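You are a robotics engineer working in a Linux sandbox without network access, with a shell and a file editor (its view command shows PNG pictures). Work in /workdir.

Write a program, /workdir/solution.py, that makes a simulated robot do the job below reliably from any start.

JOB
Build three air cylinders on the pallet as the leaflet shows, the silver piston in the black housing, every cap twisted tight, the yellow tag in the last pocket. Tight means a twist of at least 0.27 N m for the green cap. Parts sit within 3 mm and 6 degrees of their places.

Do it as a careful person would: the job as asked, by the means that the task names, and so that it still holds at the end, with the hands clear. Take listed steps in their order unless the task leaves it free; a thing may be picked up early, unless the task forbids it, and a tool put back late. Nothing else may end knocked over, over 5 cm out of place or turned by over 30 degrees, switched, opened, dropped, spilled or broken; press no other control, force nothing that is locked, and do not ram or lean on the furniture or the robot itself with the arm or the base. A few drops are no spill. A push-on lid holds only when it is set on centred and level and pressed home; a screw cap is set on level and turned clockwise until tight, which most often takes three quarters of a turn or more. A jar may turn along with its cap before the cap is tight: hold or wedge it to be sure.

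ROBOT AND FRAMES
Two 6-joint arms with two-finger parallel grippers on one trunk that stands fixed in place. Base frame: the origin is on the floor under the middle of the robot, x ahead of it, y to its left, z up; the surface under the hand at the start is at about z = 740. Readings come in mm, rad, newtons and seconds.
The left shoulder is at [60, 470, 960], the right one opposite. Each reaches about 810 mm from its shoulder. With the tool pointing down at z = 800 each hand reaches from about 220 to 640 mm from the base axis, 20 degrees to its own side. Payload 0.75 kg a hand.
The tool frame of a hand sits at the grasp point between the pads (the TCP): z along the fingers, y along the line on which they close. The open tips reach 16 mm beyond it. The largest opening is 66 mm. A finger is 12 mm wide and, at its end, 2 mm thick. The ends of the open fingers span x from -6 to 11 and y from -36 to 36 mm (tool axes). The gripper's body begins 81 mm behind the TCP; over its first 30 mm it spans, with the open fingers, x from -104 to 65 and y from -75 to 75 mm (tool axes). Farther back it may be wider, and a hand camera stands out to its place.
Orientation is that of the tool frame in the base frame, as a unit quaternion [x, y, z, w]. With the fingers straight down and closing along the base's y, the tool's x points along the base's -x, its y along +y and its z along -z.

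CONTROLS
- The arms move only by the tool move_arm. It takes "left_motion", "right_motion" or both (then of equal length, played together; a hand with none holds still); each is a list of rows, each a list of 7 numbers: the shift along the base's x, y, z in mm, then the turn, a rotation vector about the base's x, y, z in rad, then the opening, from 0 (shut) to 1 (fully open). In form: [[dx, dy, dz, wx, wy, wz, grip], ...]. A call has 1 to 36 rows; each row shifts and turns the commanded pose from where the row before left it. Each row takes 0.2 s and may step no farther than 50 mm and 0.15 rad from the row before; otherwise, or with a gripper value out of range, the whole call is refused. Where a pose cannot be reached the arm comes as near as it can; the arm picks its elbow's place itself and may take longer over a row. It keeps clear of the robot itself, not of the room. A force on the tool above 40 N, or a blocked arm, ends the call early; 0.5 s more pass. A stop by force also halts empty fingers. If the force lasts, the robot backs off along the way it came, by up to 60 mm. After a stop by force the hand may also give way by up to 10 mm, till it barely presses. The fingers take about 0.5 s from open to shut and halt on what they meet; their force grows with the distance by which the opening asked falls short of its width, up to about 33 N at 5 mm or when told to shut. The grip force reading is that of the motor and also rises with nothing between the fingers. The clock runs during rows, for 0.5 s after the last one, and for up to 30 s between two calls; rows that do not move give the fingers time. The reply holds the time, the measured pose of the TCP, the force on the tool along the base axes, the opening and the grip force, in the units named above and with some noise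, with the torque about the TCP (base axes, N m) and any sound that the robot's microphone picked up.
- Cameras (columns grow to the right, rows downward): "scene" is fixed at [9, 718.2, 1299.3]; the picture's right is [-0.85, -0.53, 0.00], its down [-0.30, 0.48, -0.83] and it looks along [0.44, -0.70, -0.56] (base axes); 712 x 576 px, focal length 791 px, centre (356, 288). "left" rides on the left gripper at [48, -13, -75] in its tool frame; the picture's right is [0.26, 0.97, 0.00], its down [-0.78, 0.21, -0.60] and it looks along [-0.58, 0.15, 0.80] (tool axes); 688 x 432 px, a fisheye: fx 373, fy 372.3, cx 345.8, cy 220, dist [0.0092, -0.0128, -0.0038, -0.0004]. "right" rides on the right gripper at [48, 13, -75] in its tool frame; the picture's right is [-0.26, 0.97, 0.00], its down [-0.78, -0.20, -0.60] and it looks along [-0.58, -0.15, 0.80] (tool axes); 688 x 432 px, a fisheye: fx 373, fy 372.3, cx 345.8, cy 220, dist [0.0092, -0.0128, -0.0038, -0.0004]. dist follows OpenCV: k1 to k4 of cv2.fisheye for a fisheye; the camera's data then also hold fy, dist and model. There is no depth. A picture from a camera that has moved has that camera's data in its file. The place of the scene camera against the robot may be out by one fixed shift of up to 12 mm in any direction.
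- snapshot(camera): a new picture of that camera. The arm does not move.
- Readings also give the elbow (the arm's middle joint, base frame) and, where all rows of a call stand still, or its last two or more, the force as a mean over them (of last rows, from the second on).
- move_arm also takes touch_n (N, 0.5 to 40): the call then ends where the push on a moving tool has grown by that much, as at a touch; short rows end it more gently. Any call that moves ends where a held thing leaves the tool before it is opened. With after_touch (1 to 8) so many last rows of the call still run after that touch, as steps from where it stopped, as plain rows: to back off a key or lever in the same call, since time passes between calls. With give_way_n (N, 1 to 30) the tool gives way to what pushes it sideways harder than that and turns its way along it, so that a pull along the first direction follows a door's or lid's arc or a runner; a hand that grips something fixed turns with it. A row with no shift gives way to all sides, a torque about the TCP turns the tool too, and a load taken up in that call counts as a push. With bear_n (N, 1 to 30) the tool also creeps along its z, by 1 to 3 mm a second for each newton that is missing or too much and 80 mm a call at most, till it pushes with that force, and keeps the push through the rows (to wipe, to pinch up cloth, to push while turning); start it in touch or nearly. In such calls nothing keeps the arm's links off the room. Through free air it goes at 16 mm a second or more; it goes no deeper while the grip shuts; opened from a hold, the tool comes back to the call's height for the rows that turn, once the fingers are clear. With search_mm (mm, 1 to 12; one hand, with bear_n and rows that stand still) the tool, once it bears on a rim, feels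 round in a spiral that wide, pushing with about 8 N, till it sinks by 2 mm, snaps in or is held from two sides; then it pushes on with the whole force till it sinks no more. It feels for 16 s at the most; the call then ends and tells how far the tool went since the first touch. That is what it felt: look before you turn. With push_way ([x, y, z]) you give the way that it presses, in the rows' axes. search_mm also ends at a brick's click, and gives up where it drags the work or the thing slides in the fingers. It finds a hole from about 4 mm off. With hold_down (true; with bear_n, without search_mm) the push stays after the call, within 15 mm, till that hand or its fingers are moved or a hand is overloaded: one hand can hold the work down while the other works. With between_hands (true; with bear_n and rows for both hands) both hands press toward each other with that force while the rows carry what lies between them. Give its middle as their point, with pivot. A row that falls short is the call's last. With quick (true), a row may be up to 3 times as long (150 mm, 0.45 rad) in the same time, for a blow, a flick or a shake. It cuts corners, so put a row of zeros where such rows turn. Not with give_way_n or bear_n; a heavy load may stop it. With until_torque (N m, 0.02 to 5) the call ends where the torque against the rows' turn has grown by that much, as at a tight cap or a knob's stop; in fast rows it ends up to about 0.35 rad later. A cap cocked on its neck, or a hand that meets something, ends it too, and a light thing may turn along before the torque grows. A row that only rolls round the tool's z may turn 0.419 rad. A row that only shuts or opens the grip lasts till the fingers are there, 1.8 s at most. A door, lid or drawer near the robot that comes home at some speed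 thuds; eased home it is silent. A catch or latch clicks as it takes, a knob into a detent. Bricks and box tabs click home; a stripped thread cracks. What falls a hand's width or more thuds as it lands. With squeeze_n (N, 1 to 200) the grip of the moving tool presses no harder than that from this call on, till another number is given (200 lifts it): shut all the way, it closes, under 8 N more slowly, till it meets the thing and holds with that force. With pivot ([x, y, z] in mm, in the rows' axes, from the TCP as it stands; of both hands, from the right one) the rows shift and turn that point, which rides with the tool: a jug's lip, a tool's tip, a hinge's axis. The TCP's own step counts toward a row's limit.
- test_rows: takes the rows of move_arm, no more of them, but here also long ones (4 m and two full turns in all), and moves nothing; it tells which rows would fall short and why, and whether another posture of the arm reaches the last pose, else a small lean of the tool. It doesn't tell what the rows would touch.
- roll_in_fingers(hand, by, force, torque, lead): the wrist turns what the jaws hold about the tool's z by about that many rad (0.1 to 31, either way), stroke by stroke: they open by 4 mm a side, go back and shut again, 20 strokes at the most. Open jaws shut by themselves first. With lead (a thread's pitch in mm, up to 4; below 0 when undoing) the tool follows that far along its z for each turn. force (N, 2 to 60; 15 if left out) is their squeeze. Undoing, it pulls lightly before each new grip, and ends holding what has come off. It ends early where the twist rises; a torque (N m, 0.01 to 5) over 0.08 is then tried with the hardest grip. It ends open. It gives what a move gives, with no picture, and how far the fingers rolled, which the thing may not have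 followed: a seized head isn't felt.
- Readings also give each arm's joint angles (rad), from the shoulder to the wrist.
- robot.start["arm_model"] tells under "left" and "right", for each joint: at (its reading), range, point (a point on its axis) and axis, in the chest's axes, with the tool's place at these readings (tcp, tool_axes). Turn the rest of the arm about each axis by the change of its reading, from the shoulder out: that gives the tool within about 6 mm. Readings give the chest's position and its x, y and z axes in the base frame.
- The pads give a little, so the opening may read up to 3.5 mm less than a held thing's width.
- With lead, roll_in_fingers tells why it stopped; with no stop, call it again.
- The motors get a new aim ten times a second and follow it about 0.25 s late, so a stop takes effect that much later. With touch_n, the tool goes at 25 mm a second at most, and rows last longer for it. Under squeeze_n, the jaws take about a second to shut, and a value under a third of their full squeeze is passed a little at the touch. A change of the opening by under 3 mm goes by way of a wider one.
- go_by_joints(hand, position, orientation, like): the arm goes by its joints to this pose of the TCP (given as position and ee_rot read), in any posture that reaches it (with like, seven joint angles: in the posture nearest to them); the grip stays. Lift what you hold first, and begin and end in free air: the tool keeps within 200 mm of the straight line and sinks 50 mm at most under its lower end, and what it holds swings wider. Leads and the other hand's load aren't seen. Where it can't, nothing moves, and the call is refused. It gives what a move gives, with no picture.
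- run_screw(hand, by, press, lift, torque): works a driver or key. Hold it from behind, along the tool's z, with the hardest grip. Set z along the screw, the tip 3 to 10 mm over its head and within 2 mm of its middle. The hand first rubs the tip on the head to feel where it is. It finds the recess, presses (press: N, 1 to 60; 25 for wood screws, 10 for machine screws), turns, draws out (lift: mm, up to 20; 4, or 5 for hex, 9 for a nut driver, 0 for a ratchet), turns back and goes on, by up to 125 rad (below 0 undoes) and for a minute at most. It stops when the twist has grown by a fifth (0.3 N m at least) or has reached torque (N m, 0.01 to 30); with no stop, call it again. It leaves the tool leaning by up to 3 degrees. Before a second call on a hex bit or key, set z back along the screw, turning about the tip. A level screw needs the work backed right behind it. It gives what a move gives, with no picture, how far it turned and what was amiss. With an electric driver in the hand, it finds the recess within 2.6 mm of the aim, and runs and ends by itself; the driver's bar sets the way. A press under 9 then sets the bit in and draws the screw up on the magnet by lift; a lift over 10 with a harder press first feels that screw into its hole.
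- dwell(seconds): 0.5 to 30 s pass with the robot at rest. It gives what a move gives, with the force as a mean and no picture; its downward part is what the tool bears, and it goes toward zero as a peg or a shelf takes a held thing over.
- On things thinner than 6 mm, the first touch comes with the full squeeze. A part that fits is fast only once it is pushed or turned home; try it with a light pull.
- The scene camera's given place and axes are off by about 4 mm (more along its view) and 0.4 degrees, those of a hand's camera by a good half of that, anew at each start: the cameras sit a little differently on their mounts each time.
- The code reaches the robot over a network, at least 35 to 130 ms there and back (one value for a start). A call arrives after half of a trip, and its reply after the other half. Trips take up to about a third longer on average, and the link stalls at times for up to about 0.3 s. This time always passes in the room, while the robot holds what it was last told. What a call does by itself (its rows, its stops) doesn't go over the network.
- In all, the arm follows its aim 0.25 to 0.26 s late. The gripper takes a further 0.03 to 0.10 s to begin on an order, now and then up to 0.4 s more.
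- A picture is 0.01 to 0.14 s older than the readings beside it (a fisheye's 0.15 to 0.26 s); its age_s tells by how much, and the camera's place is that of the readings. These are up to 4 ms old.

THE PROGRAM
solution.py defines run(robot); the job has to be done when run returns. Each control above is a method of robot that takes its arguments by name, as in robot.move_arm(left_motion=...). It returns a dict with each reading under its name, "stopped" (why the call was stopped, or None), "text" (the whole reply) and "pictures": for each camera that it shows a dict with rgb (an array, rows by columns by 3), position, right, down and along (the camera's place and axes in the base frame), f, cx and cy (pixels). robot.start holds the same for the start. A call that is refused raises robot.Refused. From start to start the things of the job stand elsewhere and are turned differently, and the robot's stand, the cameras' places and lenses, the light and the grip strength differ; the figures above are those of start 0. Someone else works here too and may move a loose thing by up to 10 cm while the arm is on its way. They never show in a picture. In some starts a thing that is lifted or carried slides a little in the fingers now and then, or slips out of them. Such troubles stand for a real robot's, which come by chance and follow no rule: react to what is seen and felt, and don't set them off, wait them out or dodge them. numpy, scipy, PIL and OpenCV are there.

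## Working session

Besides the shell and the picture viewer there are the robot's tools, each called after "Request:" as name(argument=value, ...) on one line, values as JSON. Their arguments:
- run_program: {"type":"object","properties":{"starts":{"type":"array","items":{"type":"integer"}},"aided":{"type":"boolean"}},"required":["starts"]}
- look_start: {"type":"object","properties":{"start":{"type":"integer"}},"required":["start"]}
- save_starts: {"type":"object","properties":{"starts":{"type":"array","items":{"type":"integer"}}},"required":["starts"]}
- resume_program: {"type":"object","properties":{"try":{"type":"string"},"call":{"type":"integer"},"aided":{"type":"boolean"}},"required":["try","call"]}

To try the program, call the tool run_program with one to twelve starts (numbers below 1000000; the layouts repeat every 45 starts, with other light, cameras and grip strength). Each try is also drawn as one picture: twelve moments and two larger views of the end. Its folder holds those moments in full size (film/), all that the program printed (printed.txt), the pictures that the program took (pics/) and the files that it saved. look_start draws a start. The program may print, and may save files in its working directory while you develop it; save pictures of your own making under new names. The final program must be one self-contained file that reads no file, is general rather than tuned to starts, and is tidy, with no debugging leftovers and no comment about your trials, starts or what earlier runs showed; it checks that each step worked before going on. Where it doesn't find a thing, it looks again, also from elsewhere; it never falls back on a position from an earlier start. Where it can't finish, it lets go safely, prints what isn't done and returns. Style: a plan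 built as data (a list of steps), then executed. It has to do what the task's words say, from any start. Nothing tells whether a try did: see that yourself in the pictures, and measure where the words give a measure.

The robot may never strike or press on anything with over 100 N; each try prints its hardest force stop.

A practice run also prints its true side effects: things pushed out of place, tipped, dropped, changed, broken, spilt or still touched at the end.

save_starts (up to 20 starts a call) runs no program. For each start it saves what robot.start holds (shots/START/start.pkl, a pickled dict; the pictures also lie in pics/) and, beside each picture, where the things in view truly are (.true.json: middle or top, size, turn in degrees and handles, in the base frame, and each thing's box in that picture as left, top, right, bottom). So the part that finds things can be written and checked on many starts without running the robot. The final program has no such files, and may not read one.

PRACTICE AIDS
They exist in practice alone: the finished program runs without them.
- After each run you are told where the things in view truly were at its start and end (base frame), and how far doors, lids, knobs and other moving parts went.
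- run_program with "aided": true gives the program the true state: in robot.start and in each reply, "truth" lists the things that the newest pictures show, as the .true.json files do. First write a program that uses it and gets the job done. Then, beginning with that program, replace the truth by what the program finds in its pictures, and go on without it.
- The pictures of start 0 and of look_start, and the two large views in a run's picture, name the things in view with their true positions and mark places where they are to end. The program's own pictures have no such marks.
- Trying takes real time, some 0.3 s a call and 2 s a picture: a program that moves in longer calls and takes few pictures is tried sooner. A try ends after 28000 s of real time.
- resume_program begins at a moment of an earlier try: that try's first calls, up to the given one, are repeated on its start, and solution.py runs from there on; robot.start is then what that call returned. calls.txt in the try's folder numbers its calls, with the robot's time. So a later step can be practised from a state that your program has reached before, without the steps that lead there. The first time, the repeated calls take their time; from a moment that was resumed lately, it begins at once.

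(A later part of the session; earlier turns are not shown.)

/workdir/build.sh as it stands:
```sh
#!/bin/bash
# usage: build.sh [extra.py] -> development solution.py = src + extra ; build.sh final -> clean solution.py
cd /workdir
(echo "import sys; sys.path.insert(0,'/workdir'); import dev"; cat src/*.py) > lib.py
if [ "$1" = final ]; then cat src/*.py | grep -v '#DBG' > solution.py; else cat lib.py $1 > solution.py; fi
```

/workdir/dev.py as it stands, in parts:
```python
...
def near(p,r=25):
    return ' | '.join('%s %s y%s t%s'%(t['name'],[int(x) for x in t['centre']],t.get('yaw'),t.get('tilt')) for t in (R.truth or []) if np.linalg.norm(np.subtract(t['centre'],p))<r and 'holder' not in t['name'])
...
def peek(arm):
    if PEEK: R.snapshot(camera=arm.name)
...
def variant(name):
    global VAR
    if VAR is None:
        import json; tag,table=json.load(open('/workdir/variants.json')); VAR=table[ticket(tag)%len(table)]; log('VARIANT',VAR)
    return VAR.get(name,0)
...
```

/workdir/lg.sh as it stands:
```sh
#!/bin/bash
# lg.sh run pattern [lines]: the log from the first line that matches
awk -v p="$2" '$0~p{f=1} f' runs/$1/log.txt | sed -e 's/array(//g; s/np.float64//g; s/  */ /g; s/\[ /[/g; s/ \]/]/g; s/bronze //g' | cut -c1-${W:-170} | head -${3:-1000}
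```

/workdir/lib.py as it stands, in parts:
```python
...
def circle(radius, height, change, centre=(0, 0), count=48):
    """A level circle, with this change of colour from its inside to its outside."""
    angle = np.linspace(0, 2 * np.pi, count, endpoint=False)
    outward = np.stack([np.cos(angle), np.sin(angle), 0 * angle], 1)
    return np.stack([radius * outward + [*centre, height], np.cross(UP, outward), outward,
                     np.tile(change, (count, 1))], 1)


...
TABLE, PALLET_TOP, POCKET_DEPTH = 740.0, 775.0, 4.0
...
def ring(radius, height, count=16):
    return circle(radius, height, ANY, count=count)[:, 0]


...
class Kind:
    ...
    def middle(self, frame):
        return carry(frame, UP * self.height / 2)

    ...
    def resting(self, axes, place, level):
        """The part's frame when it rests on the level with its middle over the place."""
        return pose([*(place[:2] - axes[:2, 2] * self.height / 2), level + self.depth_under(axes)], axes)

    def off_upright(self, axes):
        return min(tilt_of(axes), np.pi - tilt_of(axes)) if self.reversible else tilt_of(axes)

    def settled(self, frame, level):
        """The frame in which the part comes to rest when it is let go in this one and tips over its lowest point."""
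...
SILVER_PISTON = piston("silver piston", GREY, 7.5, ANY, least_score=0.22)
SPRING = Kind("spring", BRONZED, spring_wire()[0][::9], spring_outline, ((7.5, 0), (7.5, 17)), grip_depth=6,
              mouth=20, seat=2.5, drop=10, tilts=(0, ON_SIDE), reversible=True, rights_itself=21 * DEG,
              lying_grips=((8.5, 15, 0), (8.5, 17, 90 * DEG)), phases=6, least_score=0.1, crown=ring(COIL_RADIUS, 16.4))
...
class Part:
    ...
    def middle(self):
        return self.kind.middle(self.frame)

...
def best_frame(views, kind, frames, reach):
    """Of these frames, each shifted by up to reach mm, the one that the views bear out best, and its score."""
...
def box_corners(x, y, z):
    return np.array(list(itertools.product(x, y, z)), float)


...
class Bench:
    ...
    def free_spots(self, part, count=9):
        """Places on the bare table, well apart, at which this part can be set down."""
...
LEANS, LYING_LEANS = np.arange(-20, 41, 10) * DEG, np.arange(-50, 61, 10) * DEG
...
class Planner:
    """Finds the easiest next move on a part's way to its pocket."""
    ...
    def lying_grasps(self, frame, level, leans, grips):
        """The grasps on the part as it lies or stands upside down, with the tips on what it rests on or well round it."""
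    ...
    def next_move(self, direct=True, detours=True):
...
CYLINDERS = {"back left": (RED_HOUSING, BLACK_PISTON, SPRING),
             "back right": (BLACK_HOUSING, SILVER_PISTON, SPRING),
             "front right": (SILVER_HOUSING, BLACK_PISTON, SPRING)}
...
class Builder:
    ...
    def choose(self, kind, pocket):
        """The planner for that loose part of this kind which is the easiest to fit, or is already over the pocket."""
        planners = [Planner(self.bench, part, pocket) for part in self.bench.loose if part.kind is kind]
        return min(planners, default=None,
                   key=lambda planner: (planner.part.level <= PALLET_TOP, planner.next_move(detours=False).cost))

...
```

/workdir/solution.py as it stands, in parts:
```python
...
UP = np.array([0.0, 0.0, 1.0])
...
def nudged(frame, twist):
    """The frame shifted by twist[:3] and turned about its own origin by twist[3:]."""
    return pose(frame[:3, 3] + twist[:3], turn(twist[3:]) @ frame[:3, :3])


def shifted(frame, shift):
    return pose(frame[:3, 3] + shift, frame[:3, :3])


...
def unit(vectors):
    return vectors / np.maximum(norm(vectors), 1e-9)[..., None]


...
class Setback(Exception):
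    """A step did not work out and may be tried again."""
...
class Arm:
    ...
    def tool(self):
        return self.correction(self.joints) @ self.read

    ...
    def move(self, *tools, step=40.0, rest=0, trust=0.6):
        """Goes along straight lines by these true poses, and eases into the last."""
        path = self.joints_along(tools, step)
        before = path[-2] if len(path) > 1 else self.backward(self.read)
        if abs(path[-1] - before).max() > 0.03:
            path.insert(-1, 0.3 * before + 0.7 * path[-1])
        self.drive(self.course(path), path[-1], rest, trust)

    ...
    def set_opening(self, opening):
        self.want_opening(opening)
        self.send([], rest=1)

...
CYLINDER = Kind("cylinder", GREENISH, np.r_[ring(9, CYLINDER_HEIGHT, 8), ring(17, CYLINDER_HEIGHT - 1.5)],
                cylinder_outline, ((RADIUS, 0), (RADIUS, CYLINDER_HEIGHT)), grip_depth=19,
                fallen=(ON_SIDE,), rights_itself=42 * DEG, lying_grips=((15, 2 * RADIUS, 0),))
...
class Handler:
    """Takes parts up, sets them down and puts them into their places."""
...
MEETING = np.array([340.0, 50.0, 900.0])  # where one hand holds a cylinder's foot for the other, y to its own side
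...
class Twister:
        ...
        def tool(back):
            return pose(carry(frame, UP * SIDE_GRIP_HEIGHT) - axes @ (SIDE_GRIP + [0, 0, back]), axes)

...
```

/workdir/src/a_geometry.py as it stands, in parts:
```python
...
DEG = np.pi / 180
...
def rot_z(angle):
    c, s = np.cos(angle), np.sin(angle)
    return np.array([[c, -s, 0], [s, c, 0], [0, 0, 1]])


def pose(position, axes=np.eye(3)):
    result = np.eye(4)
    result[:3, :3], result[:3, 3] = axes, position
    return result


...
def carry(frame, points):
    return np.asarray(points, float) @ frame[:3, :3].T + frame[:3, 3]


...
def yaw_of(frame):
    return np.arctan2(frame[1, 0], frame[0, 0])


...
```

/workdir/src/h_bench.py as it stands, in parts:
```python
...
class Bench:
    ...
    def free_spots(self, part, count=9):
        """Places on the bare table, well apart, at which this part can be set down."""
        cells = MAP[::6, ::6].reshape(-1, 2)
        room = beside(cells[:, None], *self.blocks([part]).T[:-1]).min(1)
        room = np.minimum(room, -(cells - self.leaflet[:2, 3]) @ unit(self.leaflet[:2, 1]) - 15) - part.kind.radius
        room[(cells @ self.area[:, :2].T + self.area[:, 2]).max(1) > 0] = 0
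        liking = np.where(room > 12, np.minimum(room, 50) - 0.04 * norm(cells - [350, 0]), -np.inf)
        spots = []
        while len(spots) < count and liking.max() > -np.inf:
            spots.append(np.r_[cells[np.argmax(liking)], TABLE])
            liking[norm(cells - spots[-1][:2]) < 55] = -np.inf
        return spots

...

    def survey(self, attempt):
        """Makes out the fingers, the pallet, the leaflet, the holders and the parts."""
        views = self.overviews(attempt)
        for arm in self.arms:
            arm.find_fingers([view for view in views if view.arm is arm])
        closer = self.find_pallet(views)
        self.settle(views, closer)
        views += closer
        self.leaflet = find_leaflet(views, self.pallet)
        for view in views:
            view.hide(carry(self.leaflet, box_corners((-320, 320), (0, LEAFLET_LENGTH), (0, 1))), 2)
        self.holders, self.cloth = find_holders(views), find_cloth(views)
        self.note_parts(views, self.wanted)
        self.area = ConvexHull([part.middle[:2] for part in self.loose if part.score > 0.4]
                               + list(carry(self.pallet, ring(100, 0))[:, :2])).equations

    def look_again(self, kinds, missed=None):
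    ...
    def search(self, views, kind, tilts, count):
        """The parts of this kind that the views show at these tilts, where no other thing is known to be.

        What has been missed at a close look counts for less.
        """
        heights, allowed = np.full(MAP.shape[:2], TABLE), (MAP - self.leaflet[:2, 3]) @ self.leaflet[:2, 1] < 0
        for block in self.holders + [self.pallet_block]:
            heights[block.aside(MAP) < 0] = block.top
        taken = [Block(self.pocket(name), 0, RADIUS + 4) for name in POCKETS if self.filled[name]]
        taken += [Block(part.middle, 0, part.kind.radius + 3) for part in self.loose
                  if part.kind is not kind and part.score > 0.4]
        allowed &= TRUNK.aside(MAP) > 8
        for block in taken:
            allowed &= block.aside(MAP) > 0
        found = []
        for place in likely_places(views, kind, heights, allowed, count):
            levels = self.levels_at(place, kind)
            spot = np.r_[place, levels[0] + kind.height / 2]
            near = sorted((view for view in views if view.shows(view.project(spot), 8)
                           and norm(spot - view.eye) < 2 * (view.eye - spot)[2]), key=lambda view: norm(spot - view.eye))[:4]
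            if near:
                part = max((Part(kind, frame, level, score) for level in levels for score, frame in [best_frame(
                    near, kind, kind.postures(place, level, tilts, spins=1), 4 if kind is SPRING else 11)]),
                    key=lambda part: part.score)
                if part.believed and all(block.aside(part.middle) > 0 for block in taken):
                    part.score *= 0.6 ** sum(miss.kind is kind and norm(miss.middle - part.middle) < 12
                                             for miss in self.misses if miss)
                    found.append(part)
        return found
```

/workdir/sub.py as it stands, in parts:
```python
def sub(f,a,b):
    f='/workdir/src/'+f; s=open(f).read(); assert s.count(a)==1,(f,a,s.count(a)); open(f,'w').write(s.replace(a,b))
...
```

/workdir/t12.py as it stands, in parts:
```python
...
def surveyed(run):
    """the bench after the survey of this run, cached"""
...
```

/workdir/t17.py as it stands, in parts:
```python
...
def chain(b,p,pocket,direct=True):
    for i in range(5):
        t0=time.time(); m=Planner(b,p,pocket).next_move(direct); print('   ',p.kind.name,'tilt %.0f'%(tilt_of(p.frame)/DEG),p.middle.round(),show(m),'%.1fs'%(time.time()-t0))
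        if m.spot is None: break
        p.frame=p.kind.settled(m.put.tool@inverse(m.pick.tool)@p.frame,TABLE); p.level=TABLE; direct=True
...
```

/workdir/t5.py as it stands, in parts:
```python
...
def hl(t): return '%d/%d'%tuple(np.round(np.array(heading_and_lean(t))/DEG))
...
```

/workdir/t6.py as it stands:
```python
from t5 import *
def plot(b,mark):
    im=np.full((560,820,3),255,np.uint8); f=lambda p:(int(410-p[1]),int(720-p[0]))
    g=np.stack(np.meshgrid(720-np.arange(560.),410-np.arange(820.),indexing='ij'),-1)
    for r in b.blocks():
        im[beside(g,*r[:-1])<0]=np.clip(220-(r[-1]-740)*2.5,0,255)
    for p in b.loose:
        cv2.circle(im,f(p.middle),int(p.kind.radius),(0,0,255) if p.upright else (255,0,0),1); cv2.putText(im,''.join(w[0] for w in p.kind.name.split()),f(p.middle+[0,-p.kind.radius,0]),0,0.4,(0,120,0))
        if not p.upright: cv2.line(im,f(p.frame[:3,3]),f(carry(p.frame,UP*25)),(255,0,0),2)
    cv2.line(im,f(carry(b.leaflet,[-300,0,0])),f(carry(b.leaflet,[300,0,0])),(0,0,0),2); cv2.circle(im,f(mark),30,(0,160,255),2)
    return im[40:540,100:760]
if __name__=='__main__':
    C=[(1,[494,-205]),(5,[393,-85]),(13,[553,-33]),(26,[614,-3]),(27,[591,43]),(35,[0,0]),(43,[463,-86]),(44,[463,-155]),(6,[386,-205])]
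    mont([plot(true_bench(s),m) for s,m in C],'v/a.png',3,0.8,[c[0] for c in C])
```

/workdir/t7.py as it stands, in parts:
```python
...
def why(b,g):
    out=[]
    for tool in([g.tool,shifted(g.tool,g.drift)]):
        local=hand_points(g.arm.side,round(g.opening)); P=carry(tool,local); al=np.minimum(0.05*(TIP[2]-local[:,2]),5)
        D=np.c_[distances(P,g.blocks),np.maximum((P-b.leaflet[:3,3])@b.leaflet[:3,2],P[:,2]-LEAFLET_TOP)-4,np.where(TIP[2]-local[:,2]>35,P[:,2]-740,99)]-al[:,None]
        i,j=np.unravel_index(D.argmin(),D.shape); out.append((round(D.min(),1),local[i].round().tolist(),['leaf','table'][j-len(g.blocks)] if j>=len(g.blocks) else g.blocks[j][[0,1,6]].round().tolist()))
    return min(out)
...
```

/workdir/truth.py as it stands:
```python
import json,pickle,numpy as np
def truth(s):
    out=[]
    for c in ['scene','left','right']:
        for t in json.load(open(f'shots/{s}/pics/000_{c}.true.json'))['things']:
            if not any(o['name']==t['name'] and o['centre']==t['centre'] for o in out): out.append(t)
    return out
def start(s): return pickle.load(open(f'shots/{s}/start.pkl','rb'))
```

View /workdir/v/a.png

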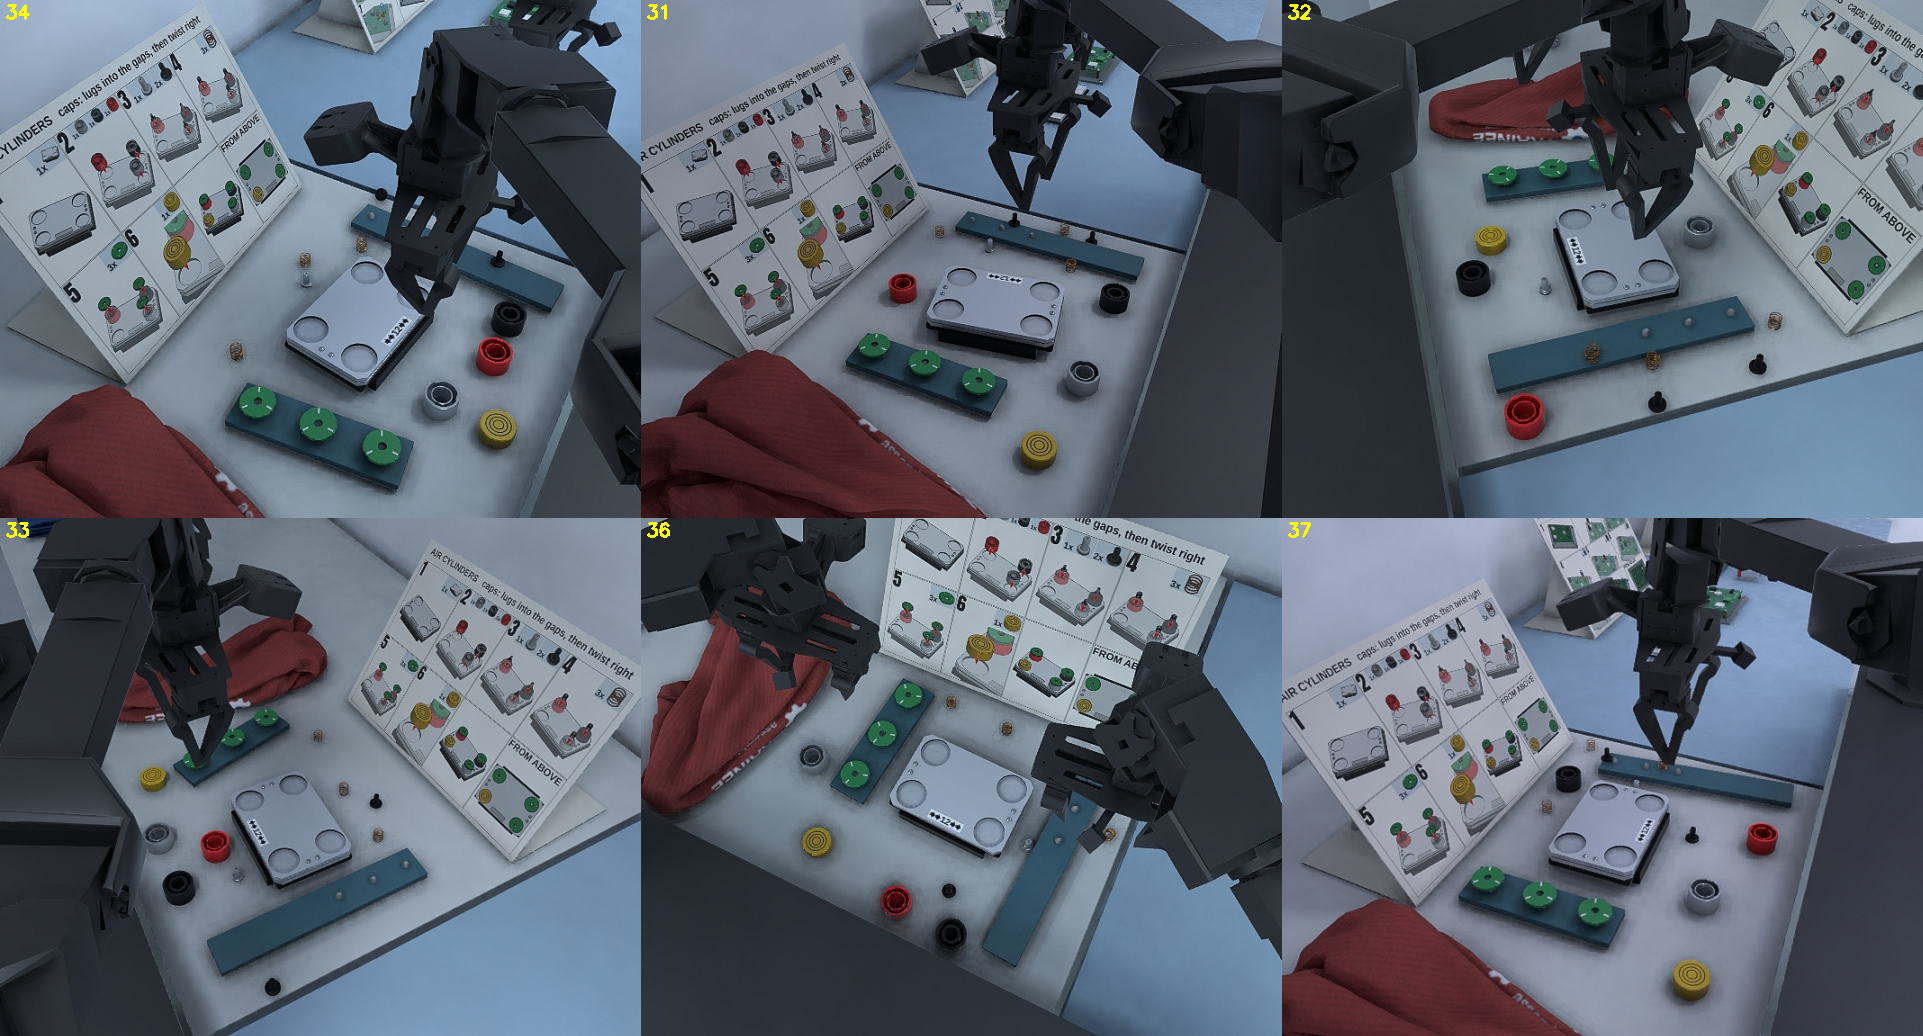

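```bash
cd /workdir; cat sub.py; cat t5.py | head -50; cat t7.py | head -30
```

```text
def sub(f,a,b):
    f='/workdir/src/'+f; s=open(f).read(); assert s.count(a)==1,(f,a,s.count(a)); open(f,'w').write(s.replace(a,b))
def between(f,a,b,new):
    """replaces from the start of a up to the start of b"""
    f='/workdir/src/'+f; s=open(f).read(); assert s.count(a)==1,(f,a,s.count(a)); i=s.index(a); j=s.index(b,i+1) if b else len(s); open(f,'w').write(s[:i]+new+s[j:])
from off import *
from truth import truth,start
import time,sys
dev.log=lambda *a:0
def hl(t): return '%d/%d'%tuple(np.round(np.array(heading_and_lean(t))/DEG))
def true_bench(s):
    T=truth(s); b=Bench(Fake(start(s)),ALL); p=[t for t in T if 'pallet' in t['name']][0]
    b.calibration.set_pallet(pose(p['centre'],rot_z(p['yaw']*DEG)),1,.01)
    for t in T:
        c=np.array(t['centre'])
        if 'holder' in t['name']: b.holders.append(Block(c[:2],HOLDER_TOP,half=np.array(t['size'][:2])/2+1,yaw=t['yaw']*DEG))
        if t['name'] in KINDS:
            k=KINDS[t['name']]; lev=761 if k is CAP else 754 if c[2]>757 else 740
            ax=rot_z((t['yaw']+20*(k is CAP))*DEG) if t['tilt']<45 else rot_z(t['yaw']*DEG)@rot_y(k.lying_tilt)
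            b.loose.append(Part(k,k.resting(ax,c,lev),lev))
    f='v/bench_028_start%d.pkl'%s
    if os.path.exists(f): b.leaflet,b.holders,b.cloth=pickle.load(open(f,'rb'))
    else:
        x=max([p['centre'][0]+165]+[q.middle[0]+q.kind.radius+25 for q in b.loose]+[h.centre[0]+max(h.half)*abs(np.sin(h.yaw))+10 for h in b.holders])
        b.leaflet=pose([x,p['centre'][1],TABLE],rot_y(LEAFLET_LEAN-np.pi/2)@rot_z(-np.pi/2))
    b.area = ConvexHull([part.middle[:2] for part in b.loose]+ list(carry(b.pallet, ring(100, 0))[:, :2])).equations
    b.ledges={p:(1,0.3) for p in POCKETS}
    return b
if __name__=='__main__':
  for s in eval(sys.argv[1]):
    b=true_bench(s); t0=time.time(); out=[]; n=0
    for step in PLAN:
        kind,pocket=step.kind,step.pocket
        if step.action!='fit':
            inside,b.filled[pocket]=b.filled[pocket],[]
            m=Planner(b,Part(CYLINDER,pose(b.pocket(pocket)-4*UP),771),pocket).next_move(); b.filled[pocket]=inside
            if m.cost>6: out.append('cyl %.0f'%m.cost)
            continue
        pl=min((Planner(b,p,pocket) for p in b.loose if p.kind is kind),key=lambda p:p.next_move(False).cost); p=pl.part
        for leg in range(4):
            m=pl.next_move()
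            if m.cost==np.inf: out.append('%s%s NONE %s'%(kind.name,'' if p.upright else '(L)',p.middle.round())); break
            n+=m.spot is not None
            if m.pick.cost+m.put.cost>10: out.append('%s%s %.0f+%.0f %s %s>%s%s'%(kind.name,'' if p.upright else '(L)',m.pick.cost,m.put.cost,m.pick.arm.name[0],hl(m.pick.tool),hl(m.put.tool),'' if m.spot is None else '*'))
            if m.spot is None: break
            fr=m.put.tool@inverse(m.pick.tool)@p.frame
            p.frame=kind.resting(rot_z(yaw_of(fr)),m.spot,TABLE) if kind.off_upright(fr)<45*DEG else fr; p.level=TABLE; pl=Planner(b,p,pocket)
        b.loose.remove(p); b.filled[pocket].append(kind)
    print(s,'%.0fs relays %d'%(time.time()-t0,n),'; '.join(out),flush=True)
from t5 import *; import lib
def why(b,g):
    out=[]
    for tool in([g.tool,shifted(g.tool,g.drift)]):
        local=hand_points(g.arm.side,round(g.opening)); P=carry(tool,local); al=np.minimum(0.05*(TIP[2]-local[:,2]),5)
        D=np.c_[distances(P,g.blocks),np.maximum((P-b.leaflet[:3,3])@b.leaflet[:3,2],P[:,2]-LEAFLET_TOP)-4,np.where(TIP[2]-local[:,2]>35,P[:,2]-740,99)]-al[:,None]
        i,j=np.unravel_index(D.argmin(),D.shape); out.append((round(D.min(),1),local[i].round().tolist(),['leaf','table'][j-len(g.blocks)] if j>=len(g.blocks) else g.blocks[j][[0,1,6]].round().tolist()))
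    return min(out)
if __name__=='__main__':
    b=true_bench(44); p=min(b.loose,key=lambda p:norm(p.middle[:2]-[463,-155]))
    b.loose=[q for q in b.loose if 'housing' not in q.kind.name]
    for k,ks in CYLINDERS.items(): b.filled[k]=list(ks[:1])
    pl=Planner(b,p,'back left')
    for spot,_,on in pl.spots:
        best=[]
        for h in range(0,360,30):
            fr=p.kind.resting(rot_z(h*DEG)@rot_y(p.kind.lying_tilt),spot,TABLE)
            for g in pl.lying_grasps(fr,TABLE,np.array([50,40,-40])*DEG,p.kind.lying_grips[:1]):
                if g.least<np.inf: best.append((round(g.cost,1),g.arm.name[0],hl(g.tool),why(b,g)))
        print(spot,'%.1f'%on,[min([x for x in best if x[2].endswith('/'+l)],default=None) for l in('50','40','-40')])
```

```bash
cd /workdir; cat > e.py <<'E'
from sub import *
sub('h_bench.py',"""        room[(cells @ self.area[:, :2].T + self.area[:, 2]).max(1) > 0] = 0
""","""        room[(cells @ self.area[:, :2].T + self.area[:, 2]).max(1) > -part.kind.radius] = 0
""")
sub('h_bench.py',"""        self.area = ConvexHull([part.middle[:2] for part in self.loose if part.score > 0.4]
                               + list(carry(self.pallet, ring(100, 0))[:, :2])).equations
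""","""        self.note_area()
""")
sub('h_bench.py',"""    def survey(self, attempt):
""",'''    def note_area(self):
        """Notes the sides of the area that is sure to be table, since things stand all round it."""
        points = [carry(self.pallet, ring(100, 0))]
        points += [carry(part.frame, part.kind.rims) for part in self.loose if part.upright and part.score > 0.4]
        points += [carry(pose([*holder.centre, TABLE], rot_z(holder.yaw)), box_corners(*np.outer([*holder.half, 0], [-1, 1])))
                   for holder in self.holders]
        self.area = ConvexHull(np.concatenate(points)[:, :2]).equations

    def survey(self, attempt):
''')
sub('h_bench.py',"""                part = max((Part(kind, frame, level, score) for level in levels for score, frame in [best_frame(
                    near, kind, kind.postures(place, level, tilts, spins=1), 4 if kind is SPRING else 11)]),
                    key=lambda part: part.score)
""","""                part = Part(kind, None, TABLE, -np.inf)
                for level in levels:
                    postures = kind.postures(place, level, tilts, spins=1)
                    score, frame = best_frame(near, kind, postures, 4 if kind is SPRING else 11)
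                    if score > part.score:
                        part = Part(kind, frame, level, score)
""")
E
python3 e.py; ./build.sh
python3 - <<'E'
s=open('/workdir/t5.py').read()
s=s.replace("k.lying_tilt","k.tilts[-1]").replace("b.area = ConvexHull([part.middle[:2] for part in b.loose]+ list(carry(b.pallet, ring(100, 0))[:, :2])).equations","b.note_area()").replace("next_move(False)","next_move(detours=False)")
s=s.replace("p.frame=kind.resting(rot_z(yaw_of(fr)),m.spot,TABLE) if kind.off_upright(fr)<45*DEG else fr;","p.frame=kind.settled(fr,TABLE);")
open('/workdir/t5.py','w').write(s)
E
cat off.py | head -20; (timeout 550 python3 t5.py "range(0,45,2)" > v/o1.txt 2>&1 &  timeout 550 python3 t5.py "range(1,45,2)" > v/o2.txt 2>&1; wait); sort -n v/o1.txt v/o2.txt
```

```text
"""offline helpers: views of a recorded run"""
from lib import *; import dev; from mont import *
np.set_printoptions(precision=2,suppress=True,linewidth=200)
class Fake:
    def __init__(s,start): s.start=start
    def snapshot(s,camera): return s.next
def load(run,upto=10**6):
    R=dev.records(run)[:upto]; rb=Fake(dev.unpack(R[0][2])); L,Rt=Arm(rb,'left'),Arm(rb,'right'); L.other,Rt.other=Rt,L; A={'left':L,'right':Rt}; views=[]; T=[]
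    def add(ts):
        for t in ts:
            if not any(o['name']==t['name'] and np.linalg.norm(np.subtract(o['centre'],t['centre']))<4 for o in T): T.append(t)
    add(rb.start.get('truth',[]))
    for n,(name,k,r) in enumerate(R):
        if 'left_position' in r: L.take_reading(r); Rt.take_reading(r)
        if name=='snapshot':
            add(r.get('truth',[]))
            if k['camera']!='scene': rb.next=dev.unpack(r); v=A[k['camera']].look(); v.n=n; v.truth=r.get('truth'); views.append(v)
    return L,Rt,views,T
import os,pickle,glob
def calibrated(run,log=False):
0 6s relays 1 
1 18s relays 4 
2 5s relays 0 
3 5s relays 0 
4 8s relays 2 
5 10s relays 3 
6 5s relays 0 
7 5s relays 0 
8 5s relays 0 
9 7s relays 1 
10 6s relays 1 
11 5s relays 0 
12 6s relays 0 
13 10s relays 0 spring 17+1 r 60/20>90/20
14 5s relays 0 
15 8s relays 1 
16 7s relays 1 
17 5s relays 0 
18 5s relays 0 
19 7s relays 2 
20 7s relays 1 black piston(L) 12+2 r 49/50>-60/-40*
21 4s relays 0 
22 5s relays 0 
23 6s relays 0 
24 4s relays 0 
25 9s relays 2 black piston(L) 5+12 r 49/-20>120/60*
26 9s relays 2 black housing 10+3 r 55/45>0/45*
27 8s relays 1 spring 16+4 r 50/50>30/50*
28 7s relays 0 
29 7s relays 2 spring 12+3 r 0/40>30/40
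30 6s relays 1 
31 6s relays 0 
32 6s relays 0 
33 5s relays 0 
34 6s relays 1 
35 15s relays 2 
36 5s relays 0 
37 8s relays 0 
38 7s relays 1 black piston(L) 8+3 r -173/-40>120/50*; cyl 9
39 4s relays 0 
40 5s relays 0 
41 4s relays 0 
42 9s relays 1 
43 12s relays 2 silver piston(L) NONE [463. -86. 746.]
44 10s relays 2 
```

```bash
cd /workdir; sed -i 's/b.loose=\[Part(KIND\[k\],fr,l) for k,fr,l in d\[.loose.\]\]; return b/b.loose=[Part(KIND[k],fr,l) for k,fr,l in d["loose"]]; b.note_area(); return b/' t12.py; cat > t18.py <<'E'
from t17 import *
from t6 import plot
b=surveyed('038_start43')
b.loose=[q for q in b.loose if 'housing' not in q.kind.name]
for k,ks in CYLINDERS.items(): b.filled[k]=list(ks[:1])
p=[p for p in b.loose if p.kind is SILVER_PISTON][0]
im=plot(b,p.middle)
for s in b.free_spots(p): cv2.circle(im,(int(410-s[1])-100,int(720-s[0])-40),5,(0,200,0),-1)
cv2.imwrite('v/a.png',cv2.resize(im,None,fx=1.5,fy=1.5))
pl=Planner(b,p,'back right')
print([(s,round(o,1)) for s,_,o in pl.spots])
for g in pl.lying_grasps(p.frame,p.level,LYING_LEANS,p.kind.lying_grips):
    if g.least<np.inf and g.cost<np.inf: print(g.arm.name[0],g.width,hl(g.tool),'%.1f %.1f'%(g.least,g.cost),why(b,g))
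chain(b,p,'back right')
E
python3 t18.py; ./lg.sh 038_start43 'silver piston' 12
```

```text
[(array([303.,   3., 740.]), np.float64(6.3)), (array([303.,  66., 740.]), np.float64(6.3)), (array([267., -42., 740.]), np.float64(6.3)), (array([249.,  21., 740.]), np.float64(6.3)), (array([321., -60., 740.]), np.float64(6.3)), (array([249.,  84., 740.]), np.float64(6.3)), (array([312., 129., 740.]), np.float64(8.3)), (array([546.,  66., 740.]), np.float64(8.3)), (array([339., 192., 740.]), np.float64(8.3))]
r 7.2 90/20 0.5 125.7 (np.float64(-2.9), [-5.0, 19.0, 7.0], [427.0, 9.0, 775.0])
r 7.2 90/30 1.2 79.1 (np.float64(-1.5), [-1.0, 15.0, 17.0], [427.0, 9.0, 775.0])
r 7.2 90/40 2.1 53.9 (np.float64(-0.7), [-1.0, 15.0, 17.0], [427.0, 9.0, 775.0])
r 7.2 90/50 3.2 93.7 (np.float64(-1.9), [14.0, -26.0, -10.0], [361.0, -129.0, 754.0])
r 7.2 -90/-40 2.1 124.7 (np.float64(-2.8), [-11.0, -25.0, -7.0], [361.0, -129.0, 754.0])
r 7.2 -90/-30 1.2 80.1 (np.float64(-1.5), [9.0, -15.0, 17.0], [427.0, 9.0, 775.0])
r 7.2 -90/-20 0.5 93.9 (np.float64(-1.9), [9.0, -15.0, 17.0], [427.0, 9.0, 775.0])
r 7.2 -90/-10 0.1 134.7 (np.float64(-3.1), [11.0, -20.0, 3.0], [427.0, 9.0, 775.0])
r 15.0 90/0 0.0 88.2 (np.float64(-1.8), [-15.0, 33.0, -17.0], [427.0, 9.0, 775.0])
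r 15.0 90/10 0.1 9.1 (np.float64(1.0), [12.0, 16.0, 2.0], [361.0, -129.0, 754.0])
r 15.0 90/20 0.5 45.3 (np.float64(-0.5), [12.0, 16.0, 2.0], [361.0, -129.0, 754.0])
r 15.0 90/30 1.2 84.3 (np.float64(-1.6), [12.0, -26.0, -0.0], [361.0, -129.0, 754.0])
r 15.0 90/40 2.1 160.0 (np.float64(-3.8), [12.0, 26.0, -0.0], [361.0, -129.0, 754.0])
r 15.0 -90/-30 1.2 139.9 (np.float64(-3.2), [-8.0, -26.0, -0.0], [361.0, -129.0, 754.0])
r 15.0 -90/-20 0.5 98.0 (np.float64(-2.1), [-7.0, -24.0, 3.0], [361.0, -129.0, 754.0])
r 15.0 -90/-10 0.1 66.3 (np.float64(-1.2), [-7.0, -24.0, 3.0], [361.0, -129.0, 754.0])
r 15.0 -90/0 0.1 30.9 (np.float64(-0.1), [-7.0, -24.0, 3.0], [361.0, -129.0, 754.0])
r 15.0 -90/10 1.5 65.8 (np.float64(-1.1), [16.0, -34.0, -20.0], [427.0, 9.0, 775.0])
    silver piston tilt 102 [463. -87. 746.] 33.6 = 10.1+0.1+23.3 right 90/10>-30/10 [267. -42. 740.] 3.1s
    silver piston tilt 102 [267. -42. 746.] 13.5 = 3.0+2.0+8.5 right 150/40>-60/-40 [267. -42. 740.] 1.4s
    silver piston tilt 0 [269. -46. 750.] 0.6 = 0.4+0.1+0.0 right 0/-10>180/-10 None 0.2s
 silver piston [462.89 -86.52 745.74] tilt 102 0.37 
 spring [555.54 -190.5 748.5] tilt 0 0.71 
 spring [562.03 8.53 748.5] tilt 0 0.66 
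 spring [425.46 -176.46 747.5] tilt 90 0.46
===== fit the red housing (back left pocket) call 31 sim 48 real 417
31 plan red housing 0.3 left [-15. 0. 75. 0.] None
 sight red housing 0.74 ([321.69, -10.99, 752.5]), [-0.81, 0. , 0.]), 0) red housing [321, -11, 752] y-93.0 t0
 refine 181 194 [0.34 0.23 -1.01 -0. -0.05 0.] [322.01 -10.76 751.49]
 refine 162 194 [0.14 0.03 0.32 0. -0.04 -0.] [322.14 -10.74 751.81]
40 pick error [0.74 -0.12 0.86] opening 54.0
41 shut 38.6 [4.23 -0.07 31.55]
 pocket (65, 71) 0.52 47 50 [-0.24 -0.08 0.25] [427.43 8.44 271.44]
```

```bash
cd /workdir; cat > exp39.py <<'E'

def _prepare(builder):
    pocket = dev.variant('pocket')
    builder.left = [s for s in builder.left if s.pocket == pocket]
    pick, done = Handler.pick, []
    def dropping(self, part, grasp):
        ok = pick(self, part, grasp)
        if ok and part.kind is CYLINDER and not done:
            done.append(1)
            arm = grasp.arm; height, far, tilt = dev.variant('drop')
            way = unit((MEETING * [1, arm.side, 1] - arm.tool[:3, 3]) * [1, 1, 0])
            arm.move(shifted(arm.tool, UP * (height - 14)), step=10)
            arm.move(nudged(arm.tool, np.r_[far * way, tilt * DEG * arm.tool[:3, 1]]), step=20)
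            arm.set_opening(46); arm.move(shifted(arm.tool, 40 * UP)); arm.set_opening(0)
            dev.peek(arm); dev.log('DROPPED', dev.near(arm.tool[:3, 3] * [1, 1, 0] + 770 * UP, 120))
            raise Setback('dropped on purpose')
        return ok
    Handler.pick = dropping
dev.prepare = _prepare
E
echo '["r39",[{"pocket":"back left","drop":[20,8,0]},{"pocket":"back right","drop":[35,20,10]},{"pocket":"front right","drop":[50,40,0]},{"pocket":"back left","drop":[50,10,25]},{"pocket":"back right","drop":[80,100,0]},{"pocket":"front right","drop":[110,80,10]},{"pocket":"front right","drop":[30,15,-20]},{"pocket":"back left","drop":[60,60,-15]}]]' > variants.json; ./build.sh exp39.py; python3 -c "import ast;ast.parse(open('solution.py').read())"
```

```text
(no output)
```

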